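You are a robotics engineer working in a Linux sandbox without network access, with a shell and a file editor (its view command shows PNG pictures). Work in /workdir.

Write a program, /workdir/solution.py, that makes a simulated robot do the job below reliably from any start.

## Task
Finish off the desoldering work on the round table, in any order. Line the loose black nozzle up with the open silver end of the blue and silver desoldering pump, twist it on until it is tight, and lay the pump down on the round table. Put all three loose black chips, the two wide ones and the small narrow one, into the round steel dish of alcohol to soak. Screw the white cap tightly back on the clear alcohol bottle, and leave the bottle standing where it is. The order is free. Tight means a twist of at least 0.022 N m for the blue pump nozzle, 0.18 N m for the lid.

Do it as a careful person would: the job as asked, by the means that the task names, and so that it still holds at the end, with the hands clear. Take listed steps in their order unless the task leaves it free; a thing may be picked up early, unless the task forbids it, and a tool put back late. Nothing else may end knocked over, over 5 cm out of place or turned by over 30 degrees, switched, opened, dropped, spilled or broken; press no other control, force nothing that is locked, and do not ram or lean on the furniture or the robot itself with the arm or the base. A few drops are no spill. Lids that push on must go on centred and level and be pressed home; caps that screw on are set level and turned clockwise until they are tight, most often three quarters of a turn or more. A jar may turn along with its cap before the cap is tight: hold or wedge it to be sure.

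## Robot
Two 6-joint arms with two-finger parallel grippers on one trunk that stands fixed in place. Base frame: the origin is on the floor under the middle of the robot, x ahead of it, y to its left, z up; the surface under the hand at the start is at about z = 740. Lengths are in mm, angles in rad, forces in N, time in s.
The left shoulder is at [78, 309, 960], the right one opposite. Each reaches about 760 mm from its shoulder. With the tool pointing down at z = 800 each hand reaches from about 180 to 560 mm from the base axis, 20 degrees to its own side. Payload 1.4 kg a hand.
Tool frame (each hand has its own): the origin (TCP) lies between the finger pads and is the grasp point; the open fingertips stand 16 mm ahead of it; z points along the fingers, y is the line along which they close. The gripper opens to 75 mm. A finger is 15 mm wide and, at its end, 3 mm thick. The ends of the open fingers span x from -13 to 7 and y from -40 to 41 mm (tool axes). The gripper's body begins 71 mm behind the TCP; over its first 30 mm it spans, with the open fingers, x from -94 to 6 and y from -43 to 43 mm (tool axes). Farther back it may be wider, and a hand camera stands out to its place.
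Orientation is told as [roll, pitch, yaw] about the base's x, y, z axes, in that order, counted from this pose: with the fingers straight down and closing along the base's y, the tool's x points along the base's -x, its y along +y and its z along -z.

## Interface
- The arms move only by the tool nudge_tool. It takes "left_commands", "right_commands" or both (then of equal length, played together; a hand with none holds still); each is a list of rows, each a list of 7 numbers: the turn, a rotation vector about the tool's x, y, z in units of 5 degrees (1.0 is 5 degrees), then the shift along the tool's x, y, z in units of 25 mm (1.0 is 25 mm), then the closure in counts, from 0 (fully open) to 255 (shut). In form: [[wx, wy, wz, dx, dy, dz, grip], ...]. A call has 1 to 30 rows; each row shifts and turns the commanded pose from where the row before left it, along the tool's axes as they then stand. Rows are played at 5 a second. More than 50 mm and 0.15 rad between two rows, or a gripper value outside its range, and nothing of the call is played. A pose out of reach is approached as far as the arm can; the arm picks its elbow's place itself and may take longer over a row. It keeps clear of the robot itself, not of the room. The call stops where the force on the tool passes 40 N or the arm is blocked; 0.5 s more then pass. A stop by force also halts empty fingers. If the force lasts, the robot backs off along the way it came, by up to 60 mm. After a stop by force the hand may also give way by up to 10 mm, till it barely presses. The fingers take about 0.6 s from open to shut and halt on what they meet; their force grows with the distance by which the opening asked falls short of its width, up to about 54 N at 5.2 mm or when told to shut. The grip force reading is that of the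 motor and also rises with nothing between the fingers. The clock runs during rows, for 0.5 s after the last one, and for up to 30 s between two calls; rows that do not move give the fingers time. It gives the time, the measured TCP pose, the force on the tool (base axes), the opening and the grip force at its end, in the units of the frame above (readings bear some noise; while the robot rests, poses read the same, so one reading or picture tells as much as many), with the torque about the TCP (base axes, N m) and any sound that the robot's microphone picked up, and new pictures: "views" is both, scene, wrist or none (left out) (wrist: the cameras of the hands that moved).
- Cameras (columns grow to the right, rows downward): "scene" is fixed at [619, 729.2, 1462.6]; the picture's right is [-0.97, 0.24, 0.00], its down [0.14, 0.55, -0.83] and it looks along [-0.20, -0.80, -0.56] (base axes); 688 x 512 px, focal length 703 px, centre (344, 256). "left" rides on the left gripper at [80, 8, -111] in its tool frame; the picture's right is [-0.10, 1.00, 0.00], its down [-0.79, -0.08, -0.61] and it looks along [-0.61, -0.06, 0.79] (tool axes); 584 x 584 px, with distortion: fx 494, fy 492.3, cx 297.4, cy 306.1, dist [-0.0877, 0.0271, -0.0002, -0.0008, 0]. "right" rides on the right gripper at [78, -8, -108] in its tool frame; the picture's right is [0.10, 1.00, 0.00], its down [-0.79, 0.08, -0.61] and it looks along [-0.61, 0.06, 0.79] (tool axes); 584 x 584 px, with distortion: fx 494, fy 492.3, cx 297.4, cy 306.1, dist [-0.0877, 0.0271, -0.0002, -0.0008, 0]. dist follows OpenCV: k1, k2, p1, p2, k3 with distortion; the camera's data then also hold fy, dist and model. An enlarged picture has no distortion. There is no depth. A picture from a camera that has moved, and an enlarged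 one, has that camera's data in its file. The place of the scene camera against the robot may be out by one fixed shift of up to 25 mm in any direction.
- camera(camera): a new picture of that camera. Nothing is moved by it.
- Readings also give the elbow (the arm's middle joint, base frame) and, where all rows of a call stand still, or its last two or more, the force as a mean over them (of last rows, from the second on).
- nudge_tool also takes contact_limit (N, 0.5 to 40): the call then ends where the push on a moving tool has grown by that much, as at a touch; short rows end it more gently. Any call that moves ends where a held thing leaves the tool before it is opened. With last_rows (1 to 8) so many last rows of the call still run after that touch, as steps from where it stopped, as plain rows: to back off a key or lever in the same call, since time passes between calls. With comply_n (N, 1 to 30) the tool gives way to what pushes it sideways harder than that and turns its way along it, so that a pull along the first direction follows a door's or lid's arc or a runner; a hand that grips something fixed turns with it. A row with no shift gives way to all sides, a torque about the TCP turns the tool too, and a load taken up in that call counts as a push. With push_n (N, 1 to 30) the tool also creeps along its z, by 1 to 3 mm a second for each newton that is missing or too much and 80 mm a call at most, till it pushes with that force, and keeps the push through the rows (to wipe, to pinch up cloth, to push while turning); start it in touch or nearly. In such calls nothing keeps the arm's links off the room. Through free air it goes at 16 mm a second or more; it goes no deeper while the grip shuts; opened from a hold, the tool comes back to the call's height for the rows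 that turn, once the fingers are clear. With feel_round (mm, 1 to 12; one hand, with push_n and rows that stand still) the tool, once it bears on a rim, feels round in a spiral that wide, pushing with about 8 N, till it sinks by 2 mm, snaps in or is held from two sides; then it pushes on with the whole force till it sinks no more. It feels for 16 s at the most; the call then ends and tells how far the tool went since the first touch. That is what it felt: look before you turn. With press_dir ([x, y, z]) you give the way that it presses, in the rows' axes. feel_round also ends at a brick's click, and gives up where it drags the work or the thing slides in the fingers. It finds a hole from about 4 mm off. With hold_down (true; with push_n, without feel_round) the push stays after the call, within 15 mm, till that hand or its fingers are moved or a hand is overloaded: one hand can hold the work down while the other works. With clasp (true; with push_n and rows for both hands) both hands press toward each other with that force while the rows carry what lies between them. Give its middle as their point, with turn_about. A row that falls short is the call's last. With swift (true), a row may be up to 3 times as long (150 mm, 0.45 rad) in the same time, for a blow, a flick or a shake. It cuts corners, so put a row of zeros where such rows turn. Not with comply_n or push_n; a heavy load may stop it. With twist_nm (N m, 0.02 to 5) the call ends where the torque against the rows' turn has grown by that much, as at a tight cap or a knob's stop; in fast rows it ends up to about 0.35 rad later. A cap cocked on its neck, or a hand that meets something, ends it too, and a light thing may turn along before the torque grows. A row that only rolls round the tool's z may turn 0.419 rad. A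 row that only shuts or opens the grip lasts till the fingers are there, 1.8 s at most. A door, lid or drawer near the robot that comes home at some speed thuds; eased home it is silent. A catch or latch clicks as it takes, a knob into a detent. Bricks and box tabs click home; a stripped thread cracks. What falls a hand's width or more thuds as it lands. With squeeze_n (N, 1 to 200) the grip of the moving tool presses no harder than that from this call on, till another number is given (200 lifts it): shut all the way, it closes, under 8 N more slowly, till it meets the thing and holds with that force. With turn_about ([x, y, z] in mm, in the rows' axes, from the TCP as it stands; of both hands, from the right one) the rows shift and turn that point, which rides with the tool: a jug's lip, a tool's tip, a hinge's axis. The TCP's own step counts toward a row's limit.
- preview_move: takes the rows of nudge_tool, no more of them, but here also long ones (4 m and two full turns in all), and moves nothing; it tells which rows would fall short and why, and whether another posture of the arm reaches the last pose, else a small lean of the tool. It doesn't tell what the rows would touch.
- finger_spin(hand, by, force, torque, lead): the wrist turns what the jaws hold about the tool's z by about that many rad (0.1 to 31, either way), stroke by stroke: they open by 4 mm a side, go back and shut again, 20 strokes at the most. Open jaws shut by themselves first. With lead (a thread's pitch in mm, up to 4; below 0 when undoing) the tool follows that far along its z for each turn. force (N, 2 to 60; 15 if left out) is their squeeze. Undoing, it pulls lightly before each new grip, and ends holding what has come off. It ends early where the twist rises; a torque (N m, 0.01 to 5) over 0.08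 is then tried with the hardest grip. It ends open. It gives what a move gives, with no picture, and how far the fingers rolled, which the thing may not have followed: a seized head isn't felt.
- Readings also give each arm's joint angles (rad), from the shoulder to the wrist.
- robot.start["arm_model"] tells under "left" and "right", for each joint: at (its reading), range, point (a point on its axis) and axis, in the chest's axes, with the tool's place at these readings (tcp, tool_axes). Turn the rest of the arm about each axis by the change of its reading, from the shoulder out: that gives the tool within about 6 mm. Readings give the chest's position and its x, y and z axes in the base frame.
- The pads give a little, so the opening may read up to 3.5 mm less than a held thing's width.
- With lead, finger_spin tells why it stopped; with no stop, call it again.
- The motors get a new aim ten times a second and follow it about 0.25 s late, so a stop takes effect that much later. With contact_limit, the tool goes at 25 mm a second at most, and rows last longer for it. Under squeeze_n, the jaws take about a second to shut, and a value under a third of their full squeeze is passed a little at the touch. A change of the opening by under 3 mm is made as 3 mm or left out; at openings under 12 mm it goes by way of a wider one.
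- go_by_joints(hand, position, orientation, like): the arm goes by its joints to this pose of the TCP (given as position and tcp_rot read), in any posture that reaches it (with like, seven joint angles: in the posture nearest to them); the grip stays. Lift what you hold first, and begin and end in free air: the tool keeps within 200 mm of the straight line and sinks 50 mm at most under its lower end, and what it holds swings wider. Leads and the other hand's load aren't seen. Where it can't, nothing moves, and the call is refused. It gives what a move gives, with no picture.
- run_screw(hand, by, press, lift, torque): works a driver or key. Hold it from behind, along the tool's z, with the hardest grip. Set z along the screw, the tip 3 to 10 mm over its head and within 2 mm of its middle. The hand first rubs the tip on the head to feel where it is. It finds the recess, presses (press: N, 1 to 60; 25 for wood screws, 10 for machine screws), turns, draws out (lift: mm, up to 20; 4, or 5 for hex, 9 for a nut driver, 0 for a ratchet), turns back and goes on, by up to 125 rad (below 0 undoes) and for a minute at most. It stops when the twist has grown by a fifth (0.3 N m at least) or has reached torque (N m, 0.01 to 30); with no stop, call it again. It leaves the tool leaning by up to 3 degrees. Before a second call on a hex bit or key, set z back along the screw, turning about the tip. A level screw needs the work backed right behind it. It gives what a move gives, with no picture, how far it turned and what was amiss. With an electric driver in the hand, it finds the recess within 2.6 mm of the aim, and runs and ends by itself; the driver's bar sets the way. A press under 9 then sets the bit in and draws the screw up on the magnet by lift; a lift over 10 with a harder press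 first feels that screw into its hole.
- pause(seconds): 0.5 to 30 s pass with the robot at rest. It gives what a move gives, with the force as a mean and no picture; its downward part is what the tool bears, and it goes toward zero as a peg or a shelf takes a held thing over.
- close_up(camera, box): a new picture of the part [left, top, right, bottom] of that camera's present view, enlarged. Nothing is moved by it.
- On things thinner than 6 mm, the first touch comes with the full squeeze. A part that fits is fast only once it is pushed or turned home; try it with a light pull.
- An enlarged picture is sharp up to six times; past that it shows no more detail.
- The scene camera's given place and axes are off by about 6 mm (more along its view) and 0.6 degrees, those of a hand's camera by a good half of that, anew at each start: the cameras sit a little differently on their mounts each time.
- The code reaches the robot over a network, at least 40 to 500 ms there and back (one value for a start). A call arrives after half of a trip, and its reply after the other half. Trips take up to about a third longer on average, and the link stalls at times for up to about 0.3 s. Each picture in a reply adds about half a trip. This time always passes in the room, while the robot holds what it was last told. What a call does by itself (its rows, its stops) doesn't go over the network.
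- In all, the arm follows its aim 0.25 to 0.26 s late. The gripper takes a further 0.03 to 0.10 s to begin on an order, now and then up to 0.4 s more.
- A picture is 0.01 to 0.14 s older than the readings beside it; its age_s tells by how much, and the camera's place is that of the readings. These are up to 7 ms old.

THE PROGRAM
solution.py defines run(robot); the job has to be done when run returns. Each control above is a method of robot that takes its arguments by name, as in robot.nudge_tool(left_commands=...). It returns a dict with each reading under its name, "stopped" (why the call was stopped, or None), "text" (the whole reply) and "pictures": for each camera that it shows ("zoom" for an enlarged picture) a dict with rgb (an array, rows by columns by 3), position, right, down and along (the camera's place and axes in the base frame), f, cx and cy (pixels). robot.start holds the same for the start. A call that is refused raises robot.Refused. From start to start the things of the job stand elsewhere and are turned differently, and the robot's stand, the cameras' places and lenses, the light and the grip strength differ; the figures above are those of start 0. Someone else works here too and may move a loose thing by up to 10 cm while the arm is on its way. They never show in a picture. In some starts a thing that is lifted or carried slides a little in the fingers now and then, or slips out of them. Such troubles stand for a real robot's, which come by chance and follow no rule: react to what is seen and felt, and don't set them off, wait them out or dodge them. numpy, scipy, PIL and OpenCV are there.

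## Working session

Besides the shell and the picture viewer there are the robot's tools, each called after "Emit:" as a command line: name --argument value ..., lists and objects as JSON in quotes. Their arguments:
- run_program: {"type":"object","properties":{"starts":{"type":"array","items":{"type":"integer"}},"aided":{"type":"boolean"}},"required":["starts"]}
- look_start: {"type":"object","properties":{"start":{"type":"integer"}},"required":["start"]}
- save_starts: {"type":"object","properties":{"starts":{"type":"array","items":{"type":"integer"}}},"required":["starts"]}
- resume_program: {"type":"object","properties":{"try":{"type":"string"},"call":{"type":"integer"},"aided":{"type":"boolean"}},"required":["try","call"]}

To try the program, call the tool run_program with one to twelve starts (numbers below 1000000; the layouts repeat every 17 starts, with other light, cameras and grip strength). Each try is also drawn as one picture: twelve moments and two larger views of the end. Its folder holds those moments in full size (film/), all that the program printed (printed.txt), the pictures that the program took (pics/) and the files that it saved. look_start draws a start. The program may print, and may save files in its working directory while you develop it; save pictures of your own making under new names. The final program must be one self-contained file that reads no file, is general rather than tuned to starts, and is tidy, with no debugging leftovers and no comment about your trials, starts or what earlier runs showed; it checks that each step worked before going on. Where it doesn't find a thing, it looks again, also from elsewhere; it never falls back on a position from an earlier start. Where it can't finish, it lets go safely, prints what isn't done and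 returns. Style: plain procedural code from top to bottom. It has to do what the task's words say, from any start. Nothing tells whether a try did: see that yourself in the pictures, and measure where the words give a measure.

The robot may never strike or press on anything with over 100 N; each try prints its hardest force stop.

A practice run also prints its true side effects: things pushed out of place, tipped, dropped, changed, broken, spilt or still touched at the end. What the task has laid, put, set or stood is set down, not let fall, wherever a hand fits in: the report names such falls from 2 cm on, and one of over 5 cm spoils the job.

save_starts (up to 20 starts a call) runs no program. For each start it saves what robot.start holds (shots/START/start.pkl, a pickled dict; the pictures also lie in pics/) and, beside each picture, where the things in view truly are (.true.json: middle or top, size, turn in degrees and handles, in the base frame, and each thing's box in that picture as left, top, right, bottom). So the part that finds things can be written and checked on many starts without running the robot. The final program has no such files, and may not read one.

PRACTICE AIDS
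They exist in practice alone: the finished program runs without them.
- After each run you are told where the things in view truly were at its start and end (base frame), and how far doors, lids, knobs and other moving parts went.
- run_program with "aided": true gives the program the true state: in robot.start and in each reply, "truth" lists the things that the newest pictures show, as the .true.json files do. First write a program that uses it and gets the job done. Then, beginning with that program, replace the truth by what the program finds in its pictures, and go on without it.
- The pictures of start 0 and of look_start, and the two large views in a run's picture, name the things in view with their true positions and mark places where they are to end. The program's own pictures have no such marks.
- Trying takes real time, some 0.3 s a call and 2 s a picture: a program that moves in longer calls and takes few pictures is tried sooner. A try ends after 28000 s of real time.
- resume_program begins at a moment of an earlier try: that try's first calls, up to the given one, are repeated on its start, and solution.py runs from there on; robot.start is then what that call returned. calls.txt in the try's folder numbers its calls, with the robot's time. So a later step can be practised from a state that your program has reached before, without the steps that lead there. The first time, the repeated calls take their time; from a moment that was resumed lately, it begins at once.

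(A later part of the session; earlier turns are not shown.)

View /workdir/dev/v.png

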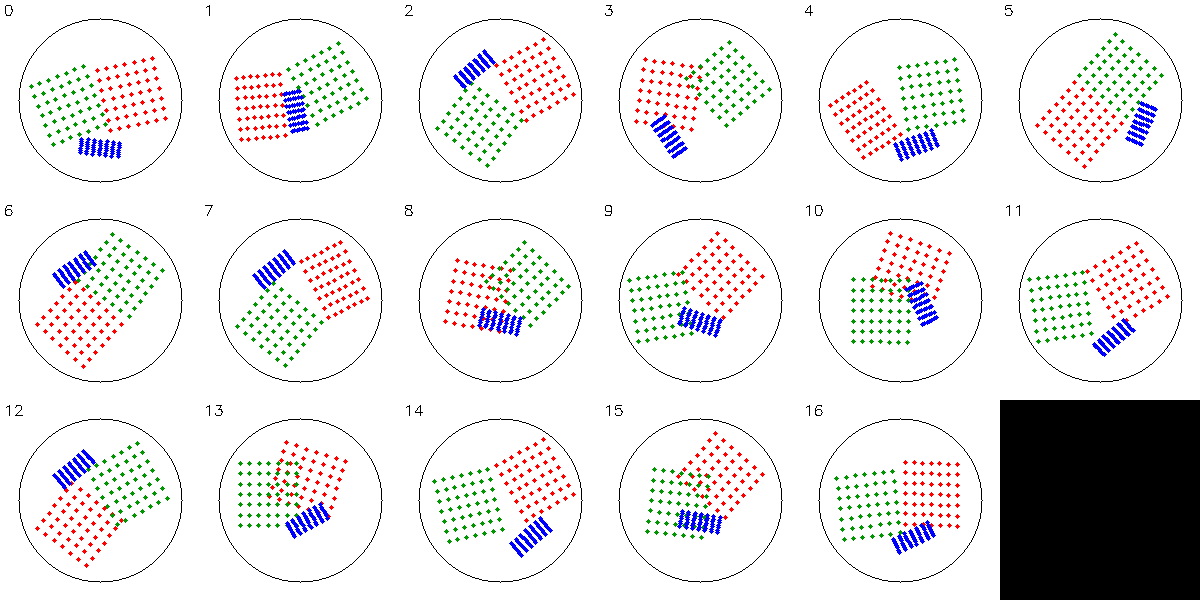

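```bash
cd /workdir; wc -l dev/p/*.py solution.py
```

```text
    72 dev/p/a_head.py
   113 dev/p/b_kin.py
   104 dev/p/c_move.py
    87 dev/p/d_view.py
    99 dev/p/e_cloth.py
   152 dev/p/f_survey.py
   181 dev/p/g_find.py
    96 dev/p/h_fit.py
   109 dev/p/i_space.py
    87 dev/p/j_look.py
   111 dev/p/k_pick.py
    89 dev/p/l_screw.py
   136 dev/p/m_cap.py
   157 dev/p/n_nozzle.py
    96 dev/p/o_chips.py
    42 dev/p/p_run.py
    77 dev/p/y_log.py
  1808 solution.py
  3616 total
```

```bash
cd /workdir/dev; cat p/a_head.py p/b_kin.py p/c_move.py
```

```text
"""Finish off the desoldering work: chips into the dish, nozzle on the pump, cap on the bottle.

The arms' readings are several degrees off, so every hand picture is matched against the
weave of the tablecloth as the scene camera sees it.  That gives the true pose of the hand.
All places below are in that table frame, in mm; angles are in rad.
"""
from itertools import product

import cv2
import numpy as np
from scipy.optimize import least_squares
from scipy.spatial import cKDTree
from scipy.spatial.transform import Rotation

HANDS = ("left", "right")
TABLE_Z = 740.0
TABLE_RADIUS = 283.0
CLEAR_Z = 945.0                    # height of the TCP at which the fingers pass over everything
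TIP = 16.0                         # the fingertips stand this far ahead of the TCP
UP = np.array([0.0, 0.0, 1.0])
TOOL_DOWN = np.diag([-1.0, 1.0, -1.0])
JOINTS = [0, 1, 3, 4, 5, 6]        # the readings' third joint is fixed
SAG = np.radians([0.0, 0.05, 0.05, 0.7, 0.6, 0.3])    # usual give of each joint per N m

state = {}                         # the robot, its latest readings, the table and the things
arms = {}                          # for each hand: its model, calibration and last command


class Trouble(Exception):
    """A step did not work out."""


# ---------------------------------------------------------------- geometry

def norm(v):
    return float(np.linalg.norm(v))


def unit(v):
    return np.asarray(v, float) / norm(v)


def turn(rotvec):
    return cv2.Rodrigues(np.asarray(rotvec, float))[0]


def rotvec_of(matrix):
    return Rotation.from_matrix(matrix).as_rotvec()


def orthonormal(matrix):
    u, _, vt = np.linalg.svd(matrix)
    return u @ vt


def attitude(yaw, lean=0.0):
    """Tool axes: turned by yaw, the fingers leaning away from the camera's side by lean."""
    return turn([0, 0, yaw]) @ turn([0, -lean, 0]) @ TOOL_DOWN


def heading(angle):
    return np.array([np.cos(angle), np.sin(angle), 0.0])


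def wrap(angle):
    return (angle + np.pi) % (2 * np.pi) - np.pi


def at_height(point, height):
    return np.array([point[0], point[1], TABLE_Z + height])


# ---------------------------------------------------------------- arm model

def load_arm(hand, start):
    model = start["arm_model"][hand]
    chest = np.array(start["chest position"], float)
    axes = np.array(model["axis"], float)[JOINTS]
    camera = make_view(start["pictures"][hand])
    position, rotation = read_pose(hand)
    arm = dict(at=np.array(model["at"])[JOINTS], limits=np.array(model["range"])[JOINTS],
               points=np.array(model["point"])[JOINTS] + chest,
               axes=axes / np.linalg.norm(axes, axis=1)[:, None],
               tcp=np.array(model["tcp"]) + chest, tool=orthonormal(np.array(model["tool_axes"]).T),
               eye=rotation.T @ (camera["C"] - position), eye_axes=rotation.T @ camera["R"],
               offsets=np.zeros(6), sag=SAG.copy(), shift=np.zeros(3),
               fix=(np.zeros(3), np.zeros(3)), grip=0, held=None)
    arm["limits"][2, 0] = 0.5    # the elbow stays bent
    arms[hand] = arm
    arm["aim"] = read_joints(hand)


def chain(hand, q):
    """The tool's place and axes, and each joint's point and axis, at the joint angles q."""
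    arm = arms[hand]
    rotation, shift, points, axes = np.eye(3), np.zeros(3), [], []
    for point, axis, angle in zip(arm["points"], arm["axes"], q - arm["at"]):
        points.append(rotation @ point + shift)
        axes.append(rotation @ axis)
        step = turn(axis * angle)
        shift = shift + rotation @ (point - step @ point)
        rotation = rotation @ step
    return rotation @ arm["tcp"] + shift, rotation @ arm["tool"], np.array(points), np.array(axes)


def gravity_torques(hand, q):
    position, rotation, points, axes = chain(hand, q)
    middles = np.array([(points[1] + points[2]) / 2, (points[2] + points[3]) / 2, points[4],
                        points[5], position + rotation @ [-44, 0, -90]])
    weights = np.array([1.5, 1.0, 0.45, 0.4, 0.7]) * 9.81e-3
    torques = np.zeros(6)
    for j in range(1, 6):
        lever = weights[j - 1:] @ (middles[j - 1:] - points[j])
        torques[j] = axes[j, 1] * lever[0] - axes[j, 0] * lever[1]
    return torques


def true_chain(hand, q):
    """As chain, but where the arm truly stands when its joints read q."""
    arm = arms[hand]
    position, rotation, points, axes = chain(hand, q + arm["offsets"] + arm["sag"] * gravity_torques(hand, q))
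    shift = arm["shift"] + arm["fix"][0]
    return position + shift, turn(arm["fix"][1]) @ rotation, points + shift, axes


def solve_joints(hand, position, rotation, q, model=true_chain, steps=40, margin=0.0):
    """Joint readings near q that bring the tool to a pose, and by how much (mm) they miss it."""
    low, high = (arms[hand]["limits"] + [margin, -margin]).T
    for _ in range(steps):
        here, axes_here, points, axes = model(hand, q)
        error = np.r_[position - here, 200 * cv2.Rodrigues(rotation @ axes_here.T)[0].ravel()]
        if norm(error) < 0.02:
            break
        jacobian = np.vstack([np.cross(axes, here - points).T, 200 * axes.T])
        pull = jacobian.T @ error
        jacobian *= ((q > low) | (pull > 0)) & ((q < high) | (pull < 0))
        step = np.linalg.solve(jacobian.T @ jacobian + 50 * np.eye(6), jacobian.T @ error)
        moved = np.clip(q + step * min(1.0, 0.4 / np.abs(step).max()), low, high)
        if np.abs(moved - q).max() < 1e-4:
            break
        q = moved
    return q, norm(error)


def bearing(hand, point):
    """The direction from an arm's base to a point."""
    base = arms[hand]["points"][0]
    return np.arctan2(point[1] - base[1], point[0] - base[0])


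def posture(hand, position, rotation, margin=0.06):
    """Joint readings for a pose, well inside their ranges, or None."""
    side = 1.0 if hand == "right" else -1.0
    towards = bearing(hand, position)
    roll = wrap(towards - np.arctan2(-rotation[0, 1], rotation[1, 1]))
    seed = np.array([side * towards, 0.7, 1.3, 1.0, np.pi / 2, np.clip(side * roll, -2, 2)])
    q, miss = solve_joints(hand, position, rotation, seed)
    low, high = arms[hand]["limits"].T
    return q if miss < 0.3 and np.all(q > low + margin) and np.all(q < high - margin) else None


def read_pose(hand):
    readings = state["readings"]
    rotation = Rotation.from_euler("xyz", readings[hand + "_tcp_rot"]).as_matrix() @ TOOL_DOWN
    return np.array(readings[hand + "_position"], float), rotation


def read_joints(hand):
    """The joint readings, refined by the finer reading of the tool's place."""
    q = np.array(state["readings"][hand + "_joint angles"], float)[JOINTS]
    return solve_joints(hand, *read_pose(hand), q, chain, steps=2)[0]


def tool_pose(hand):
    return true_chain(hand, read_joints(hand))[:2]


def other_than(hand):
    return HANDS[hand == "left"]


def opening(hand):
    return state["readings"][hand + "_grip_width"]


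# ---------------------------------------------------------------- moving

FRICTION = np.array([4.0, 11.0, 5.0, 3.8, 3.8, 3.8]) * 1e-3    # how far a moving joint trails its command


def call(name, **arguments):
    reply = getattr(state["robot"], name)(**arguments)
    state["readings"].update({key: value for key, value in reply.items() if key != "pictures"})
    return reply


def rows_through(hand, aims):
    """Rows for nudge_tool that lead the command through a list of joint angles."""
    rows = []
    position, rotation = chain(hand, arms[hand]["aim"])[:2]
    for q in aims:
        next_position, next_rotation = chain(hand, q)[:2]
        spin = rotvec_of(rotation.T @ next_rotation)
        parts = int(max(norm(spin) / 0.145, norm(next_position - position) / 48)) + 1
        for _ in range(parts):
            shift = rotation.T @ (next_position - position) / parts
            rows.append([*map(float, spin / parts / np.radians(5)), *map(float, shift / 25), arms[hand]["grip"]])
            rotation = rotation @ turn(spin / parts)
        position, rotation = next_position, next_rotation
    return rows


def play(hand, path, touching=False, **options):
    """Lead the joints through a list of readings.  Returns True if a twist_nm among the options ended it.

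    The command runs ahead by what friction holds back.  What a hand in free air still misses
    at the end goes into the estimate of where its command stands.
    """
    drive, aims = np.zeros(6), []
    for before, q in zip([read_joints(hand), *path], path):
        drive = np.clip(drive + (q - before) / 0.002, -1, 1)
        aims.append(q + FRICTION * drive)
    rows = rows_through(hand, aims)
    for first in range(0, len(rows), 30):
        stopped = call("nudge_tool", **{hand + "_commands": rows[first:first + 30]}, **options)["stopped"]
        if stopped:
            break
    miss = read_joints(hand) - path[-1]
    share = 0.0 if touching else 0.6 if np.abs(miss).max() < 0.03 else 1.0
    arms[hand]["aim"] = read_joints(hand) if stopped else aims[-1] + share * miss
    for holder in HANDS:
        check_hold(holder)
    if stopped and "torque" not in stopped:
        raise Trouble(f"the {hand} arm was stopped: {stopped}")
    return bool(stopped)


def check_hold(hand):
    thing = arms[hand]["held"]
    if thing and opening(hand) < thing["width"] - 4:
        arms[hand]["held"] = None
        raise Trouble(f"the {thing['kind']} slipped out of the {hand} hand")


def swing(hand, q, pace=1.0):
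    """Go by the joints to the readings q, through free air."""
    begin = read_joints(hand)
    distance = norm(chain(hand, q)[0] - chain(hand, begin)[0])
    count = int(max(distance / 35, np.abs(q - begin).max() / 0.11) / pace) + 2
    shares = np.linspace(0, 1, count + 1)[1:]
    arms[hand]["fix"] = (np.zeros(3), np.zeros(3))
    play(hand, [begin + (q - begin) * (s + (1 - np.cos(np.pi * s)) / 2) / 2 for s in shares])


def line(hand, position, rotation=None, step=15.0, touching=False):
    """Move the tool straight to a pose, by rows of about step mm."""
    q = read_joints(hand)
    begin, begin_rotation = true_chain(hand, q)[:2]
    spin = np.zeros(3) if rotation is None else rotvec_of(rotation @ begin_rotation.T)
    count = int(max(norm(position - begin) / step, norm(spin) / 0.1)) + 1
    path = []
    for share in np.linspace(0, 1, count + 1)[1:]:
        q = solve_joints(hand, begin + share * (position - begin), turn(share * spin) @ begin_rotation, q)[0]
        path.append(q)
    play(hand, path, touching)


def settle(hand, position, rotation, tolerance=1.2, tries=5):
    """Correct the tool in free air until it stands at a pose, asking for less after so many tries."""
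    for slack in [0] * tries + [2, 3, 4, 6]:
        here, axes = tool_pose(hand)
        if norm(position - here) < tolerance + slack and norm(rotvec_of(rotation @ axes.T)) < 0.02 + 0.01 * slack:
            return
        line(hand, position, rotation, 8)
    check_arrival(hand, position, 8)


def check_arrival(hand, position, slack):
    if norm(tool_pose(hand)[0] - position) > slack:
        raise Trouble(f"the {hand} hand did not get where it was sent")


def set_grip(hand, width, squeeze=200):
    """Open or shut the fingers to a width in mm."""
    arms[hand]["grip"] = int(round(np.clip(255 * (1 - width / 75), 0, 255)))
    if call("nudge_tool", **{hand + "_commands": [[0, 0, 0, 0, 0, 0, arms[hand]["grip"]]]}, squeeze_n=squeeze)["stopped"]:
        arms[hand]["aim"] = read_joints(hand)
```

```bash
cd /workdir/dev; cat p/d_view.py p/e_cloth.py p/f_survey.py
```

```text
# ---------------------------------------------------------------- pictures

def make_view(picture):
    axes = orthonormal(np.array([picture["right"], picture["down"], picture["along"]], float).T)
    lens = np.array([[picture["f"], 0, picture["cx"]], [0, picture.get("fy", picture["f"]), picture["cy"]], [0, 0, 1.0]])
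    return dict(rgb=np.ascontiguousarray(picture["rgb"]), C=np.array(picture["position"], float), R=axes,
                K=lens, dist=np.array(picture.get("dist", np.zeros(5)), float))


def project(view, points):
    local = (points - view["C"]) @ view["R"]
    depth = np.maximum(local[..., 2], 1e-3)
    x, y = local[..., 0] / depth, local[..., 1] / depth
    k1, k2, p1, p2, _ = view["dist"]
    if k1:
        r2 = np.minimum(x * x + y * y, 2.0)
        scale = 1 + k1 * r2 + k2 * r2 * r2
        x, y = (x * scale + 2 * p1 * x * y + p2 * (r2 + 2 * x * x),
                y * scale + p1 * (r2 + 2 * y * y) + 2 * p2 * x * y)
    lens = view["K"]
    return np.stack([lens[0, 0] * x + lens[0, 2], lens[1, 1] * y + lens[1, 2]], -1)


def rays(view, pixels):
    flat = cv2.undistortPoints(np.array(pixels, float).reshape(-1, 1, 2), view["K"], view["dist"]).reshape(-1, 2)
    return np.c_[flat, np.ones(len(flat))] @ view["R"].T


def on_level(view, pixels, height=0.0):
    """Where the rays through pixels meet the level plane at a height over the table."""
    directions = rays(view, pixels)
    return view["C"] + directions * ((TABLE_Z + height - view["C"][2]) / directions[:, 2])[:, None]


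def sample(view, points, image=None):
    """The picture's values at a two-dimensional array of points in space."""
    pixels = project(view, points).astype(np.float32)
    return cv2.remap(view["rgb"] if image is None else image, pixels[..., 0], pixels[..., 1], cv2.INTER_LINEAR)


def level_grid(corner, shape, pitch, height=0.0):
    grid = np.empty((*shape, 3), np.float32)
    grid[..., 0] = (corner[0] + pitch * np.arange(shape[0]))[:, None]
    grid[..., 1] = corner[1] + pitch * np.arange(shape[1])
    grid[..., 2] = TABLE_Z + height
    return grid


def displaced(view, change):
    """A view whose camera is shifted by change[:3] and turned by change[3:] mm at 300 mm."""
    return dict(view, C=view["C"] + change[:3], R=turn(change[3:] / 300) @ view["R"])


def blur(image, sigma):
    return cv2.GaussianBlur(image, (0, 0), sigma)


def scene_view(box=None):
    if box is None:
        view = make_view(call("camera", camera="scene")["pictures"]["scene"])
    else:
        view = make_view(call("close_up", camera="scene", box=[int(v) for v in box])["pictures"]["zoom"])
    return dict(view, C=state["scene"]["C"], R=state["scene"]["R"])


def scene_close_up(middle, reach):
    """An enlarged scene picture of everything within reach of a point."""
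    whole = state["scene"]
    rows, columns = whole["rgb"].shape[:2]
    half = reach * whole["K"][0, 0] / norm(middle - whole["C"]) * np.array([1.0, rows / columns])
    centre = np.clip(project(whole, middle), half, [columns, rows] - half)
    return scene_view([*(centre - half), *(centre + half)])


def hand_view(hand, box=None):
    """A new picture of a hand's camera, placed by the calibrated arm model."""
    if box is None:
        view = make_view(call("camera", camera=hand)["pictures"][hand])
    else:
        view = make_view(call("close_up", camera=hand, box=[int(v) for v in box])["pictures"]["zoom"])
    return dict(view, **camera_pose(hand, *tool_pose(hand)), hand=hand, q=read_joints(hand), width=opening(hand))


def camera_pose(hand, position, rotation):
    return dict(C=position + rotation @ arms[hand]["eye"], R=rotation @ arms[hand]["eye_axes"])


# ---------------------------------------------------------------- the hand's true pose, from the tablecloth

MAP_PITCH = 0.6
MAP_SIZE = 1200
PATCH = 18


def weave(rgb):
    """The cloth's fine mottle at unit contrast in a picture of the table's plane, and where it shows."""
    colour = rgb.astype(np.float32)
    grey = np.log(colour.mean(2) + 5)
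    smooth = blur(colour, 1.7)
    plain = np.abs(blur(grey, 1.5) - blur(grey, 4.2)) < 0.06
    cloth = plain & (smooth.mean(2) > 45) & (smooth[..., 0] > smooth[..., 2])
    cloth = cv2.erode(cloth.astype(np.uint8), np.ones((5, 5))).astype(np.float32)

    def local_mean(image, sigma):
        return blur(image * cloth, sigma) / (blur(cloth, sigma) + 1e-4)

    fine = (local_mean(grey, 0.85) - local_mean(grey, 4.2)) * cloth
    return fine / np.sqrt(local_mean(fine * fine, 6.5) + 1e-6) * cloth, cloth


def build_map(views):
    """Lay the weave of the views together; later views replace earlier ones."""
    corner = state["table"][:2] - MAP_SIZE * MAP_PITCH / 2
    grid = level_grid(corner, (MAP_SIZE, MAP_SIZE), MAP_PITCH)
    pattern, known = np.zeros((2, MAP_SIZE, MAP_SIZE), np.float32)
    for view in views:
        fine, cloth = weave(sample(view, grid))
        pattern, known = np.where(cloth > 0, fine, pattern), np.maximum(known, cloth)
    state["map"] = dict(grid=grid, pattern=pattern, known=known)


def match_patches(view, search, most):
    """Points of the table as the view places them, and where the map has the same weave."""
    grid, pattern, known = (state["map"][key] for key in ("grid", "pattern", "known"))
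    shown = np.argwhere((sample(view, grid[::8, ::8]).max(2) > 45) & (known[::8, ::8] > 0)) * 8
    if len(shown) < 40:
        return np.zeros((0, 3)), np.zeros((0, 3))
    border = PATCH + search
    low, high = np.maximum(shown.min(0), search), np.minimum(shown.max(0), MAP_SIZE - search)
    fine, cloth = weave(sample(view, grid[low[0]:high[0], low[1]:high[1]]))
    cover = cv2.blur(cloth, (2 * PATCH, 2 * PATCH))[PATCH:-PATCH:16, PATCH:-PATCH:16]
    places = np.argwhere(cover > 0.75) * 16 + PATCH
    seen, mapped = [], []
    for i, j in places[np.unique(np.linspace(0, len(places) - 1, min(most, len(places))).astype(int))]:
        a, b = low + (i, j)
        score = cv2.matchTemplate(pattern[a - border:a + border, b - border:b + border],
                                  fine[i - PATCH:i + PATCH, j - PATCH:j + PATCH], cv2.TM_CCORR)
        k, m = np.unravel_index(score.argmax(), score.shape)
        if score[k, m] > 0.25 * (2 * PATCH) ** 2 and 0 < min(k, m) and max(k, m) < 2 * search:
            shift = [k + peak_offset(*score[k - 1:k + 2, m]) - search, m + peak_offset(*score[k, m - 1:m + 2]) - search, 0]
            seen.append(grid[a, b])
            mapped.append(grid[a, b] + MAP_PITCH * np.array(shift))
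    return np.array(seen, float).reshape(-1, 3), np.array(mapped, float).reshape(-1, 3)


def peak_offset(before, peak, after):
    return 0.5 * (after - before) / max(2 * peak - after - before, 1e-9)


def fit_camera(view, points, pixels):
    """The view with its camera placed so that the points fall on the pixels, and what is left over."""
    fit = least_squares(lambda x: np.r_[(project(displaced(view, x), points) - pixels).ravel(), x * 0.02],
                        np.zeros(6), loss="soft_l1", f_scale=0.3)
    return displaced(view, fit.x), fit.fun[:-6]


def register(view, rough=False):
    """The view with its camera placed by the weave, or None if too little of that is matched."""
    stages = [(100, 2.5, 90), (12, 1.5, 150), (3, 1.0, 250)] if rough else [(20, 1.2, 100), (3, 0.5, 250)]
    for search, tolerance, most in stages:
        seen, mapped = match_patches(view, search, most)
        if len(seen) < 15:
            return None
        agree = cv2.findHomography(seen[:, :2], mapped[:, :2], cv2.RANSAC, tolerance, maxIters=5000)[1].ravel() > 0
        if agree.sum() < 12:
            return None
        points, pixels = mapped[agree], project(view, seen[agree])
        view = fit_camera(view, points, pixels)[0]
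    return dict(view, points=points, pixels=pixels) if len(points) >= 25 else None


def look(hand):
    """Take a hand picture and correct the hand's pose by it."""
    arm = arms[hand]
    view = hand_view(hand)
    placed = register(view)
    if placed is None or np.linalg.eigvalsh(np.cov(placed["points"][:, :2].T))[0] < 12 ** 2:
        return view
    position, rotation = tool_pose(hand)
    seen_rotation = placed["R"] @ arm["eye_axes"].T
    seen_position = placed["C"] - seen_rotation @ arm["eye"]
    arm["fix"] = (arm["fix"][0] + seen_position - position,
                  rotvec_of(seen_rotation @ rotation.T @ turn(arm["fix"][1])))
    return placed


# ---------------------------------------------------------------- survey and calibration

def find_table(view):
    """The middle of the round table, from the largest even patch of cloth that a scene picture shows."""
    corner, pitch = np.array([0.0, -600.0]), 3.0
    colour = blur(sample(view, level_grid(corner, (400, 400), pitch)).astype(np.float32), 1) + 1
    warmth = np.log(colour[..., 0] / colour[..., 2])
    light = colour.mean(2) > 0.6 * np.percentile(colour.mean(2), 93)
    cloth = cv2.morphologyEx((light & (warmth < 0.5)).astype(np.uint8), cv2.MORPH_CLOSE, np.ones((9, 9)))
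    inside = cv2.circle(np.zeros((241, 241), np.float32), (120, 120), 100, 1, -1)
    outside = cv2.circle(np.zeros((241, 241), np.float32), (120, 120), 112, 1, 16)
    score = cv2.filter2D(cloth.astype(np.float32), -1, inside - outside, borderType=cv2.BORDER_CONSTANT)
    return at_height(corner + pitch * np.array(np.unravel_index(score.argmax(), score.shape)), 0)


def viewing_posture(hand, point, roll, height, lean=0.0, bank=0.0):
    """Joint readings from which the hand's camera has a point of the table in the clear part of its picture."""
    yaw = bearing(hand, point) + roll
    for extra in np.arange(0.0, 0.9, 0.1):
        for ahead in (0.4, 0.55):
            rotation = attitude(yaw, lean + extra) @ turn([bank, 0, 0])
            sight = rotation @ [-np.sin(ahead), 0, np.cos(ahead)]
            eye = point + sight * height / sight[2]
            position = eye - rotation @ arms[hand]["eye"]
            q = posture(hand, position, rotation)
            if q is not None and position[2] >= CLEAR_Z - 15:
                return q
    return None


def survey_views(hand):
    """Pictures of the hand's side of the table from well differing postures."""
    side = 1.0 if hand == "left" else -1.0
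    stations = [(-50, 200, 0.0, 320, -0.2, 0.0), (-140, 150, -1.3, 320, 0.0, 0.0), (-170, 60, 0.0, 380, -0.1, 0.2),
                (-170, 70, 1.1, 310, 0.0, 0.0), (-50, 60, 0.0, 320, 0.25, -0.2)]
    views = []
    for dx, dy, roll, height, lean, bank in stations:
        q = viewing_posture(hand, state["table"] + [dx, side * dy, 0], side * roll, height, lean, side * bank)
        if q is not None:
            go(hand, q)
            views.append(hand_view(hand))
    return views


FINGERTIP = np.array([5.0, 1.6, 15.0])    # the point that find_fingertips sees; y is counted from the pad


def find_fingertips(hand, views):
    """Pixels of the two open fingertips, which stay dark while the background changes."""
    grey = np.max([view["rgb"].mean(2) for view in views], 0).astype(np.float32)
    view = dict(views[0], C=arms[hand]["eye"], R=arms[hand]["eye_axes"])
    tips = []
    for side in (-1, 1):
        u, v = project(view, fingertip(side, 75.0)).astype(int)
        window = cv2.resize(grey[v - 45:v + 45, u - 45:u + 45], None, fx=4, fy=4, interpolation=cv2.INTER_CUBIC)
        dark = window < (np.percentile(window, 2) + np.percentile(window, 70)) / 2
        _, labels = cv2.connectedComponents(dark.astype(np.uint8))
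        rows, columns = np.nonzero(labels == np.bincount(labels[-1][dark[-1]]).argmax())
        end = rows < rows.min() + 24
        tips.append([(columns[end].mean() - 1.5) / 4 + u - 45, (rows[end].mean() - 1.5) / 4 + v - 45])
    return np.array(tips)


def fingertip(side, width):
    return np.array([FINGERTIP[0], side * (width / 2 + FINGERTIP[1]), FINGERTIP[2]])


def calibrate_eye(hand, views):
    """Find where the camera sits on its hand from where it sees the fingertips."""
    arm = arms[hand]
    tips = np.array([fingertip(side, opening(hand)) for side in (-1, 1)])
    pixels = find_fingertips(hand, views)
    view = dict(views[0], C=arm["eye"], R=arm["eye_axes"])
    fit = least_squares(lambda x: np.r_[(project(displaced(view, x), tips) - pixels).ravel() / 0.3, x[:3] / 4, x[3:] / 1.5], np.zeros(6))
    if np.abs(fit.x).max() < 20:
        view = displaced(view, fit.x)
        arm["eye"], arm["eye_axes"] = view["C"], view["R"]


def level_scene(views):
    """Tilt the scene camera until the table is a true plane to all the hand pictures."""
    scene = state["scene"]
    scene_pixels = [project(scene, view["points"]) for view in views]

    def refit(tilt):
        tilted = displaced(scene, np.r_[0, 0, 0, tilt, 0])
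        return tilted, [fit_camera(view, on_level(tilted, pixels), view["pixels"])
                        for view, pixels in zip(views, scene_pixels)]

    fit = least_squares(lambda tilt: np.concatenate([rest for _, rest in refit(tilt - 100)[1]]), np.full(2, 100.0),
                        diff_step=0.003, loss="soft_l1", f_scale=0.3, max_nfev=4)
    state["scene"], fits = refit(fit.x - 100)
    return [view for view, _ in fits]


def calibrate_arms(views):
    """Fit the joints' offsets and give, and the map's place and scale, to the placed hand pictures."""
    middle = state["table"]
    spreads = np.r_[np.radians([2.0, 2.0, 2.0, 3.0, 3.0, 3.0]), np.radians([0.01, 0.08, 0.08, 0.4, 0.4, 0.3]), 1.0, 1.0]

    def apply(x):
        for hand, values in zip(HANDS, x[5:].reshape(2, -1) * spreads):
            arms[hand].update(offsets=values[:6], sag=SAG + values[6:12], shift=np.r_[values[12:], 2 * x[4]])
        spin = turn(0.01 * x[3] * UP)
        return lambda view: dict(view, C=middle + (1 + 0.05 * x[0]) * spin @ (view["C"] - middle) + np.r_[30 * x[1:3], 0],
                                 R=spin @ view["R"])

    def misfit(x):
        to_base = apply(x)
        errors = [x]
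        for view in map(to_base, views):
            model = camera_pose(view["hand"], *true_chain(view["hand"], view["q"])[:2])
            errors += [(view["C"] - model["C"]) / 1.0, cv2.Rodrigues(view["R"] @ model["R"].T)[0].ravel() / 0.004]
        return np.concatenate(errors)

    fit = least_squares(misfit, np.zeros(5 + 2 * len(spreads)), loss="soft_l1", f_scale=2.0, max_nfev=12)
    to_base = apply(fit.x)
    state["scene"] = to_base(state["scene"])
    return [to_base(view) for view in views]


def calibrate(scene_views, hand_views):
    for hand in HANDS:
        calibrate_eye(hand, [view for view in hand_views if view["hand"] == hand])
    build_map(scene_views)
    placed = [view for view in (register(view, rough=True) for view in hand_views) if view is not None]
    placed = calibrate_arms(level_scene(placed))
    scene_views = [dict(view, C=state["scene"]["C"], R=state["scene"]["R"]) for view in scene_views]
    build_map(scene_views)
    return scene_views, placed


def survey(robot):
    """Look the table over with all three cameras and calibrate them and the arms against it."""
    state.update(robot=robot, readings=dict(robot.start), scene=make_view(robot.start["pictures"]["scene"]), things=[])
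    for hand in HANDS:
        load_arm(hand, robot.start)
    for hand in HANDS:
        park(hand)
    whole = scene_view()
    state["table"] = find_table(whole)
    scene_views = [whole] + [scene_close_up(state["table"] + [-110, dy, 0], 210) for dy in (-130, 130)]
    hand_views = []
    for hand in HANDS:
        hand_views += survey_views(hand)
        park(hand)
    scene_views, hand_views = calibrate(scene_views, hand_views)
    views = [prepare(view) for view in scene_views[1:] + hand_views]
    state["table"] = find_rings(views, [(0, TABLE_RADIUS)], state["table"], 45, 2.0)[0]
    return views
```

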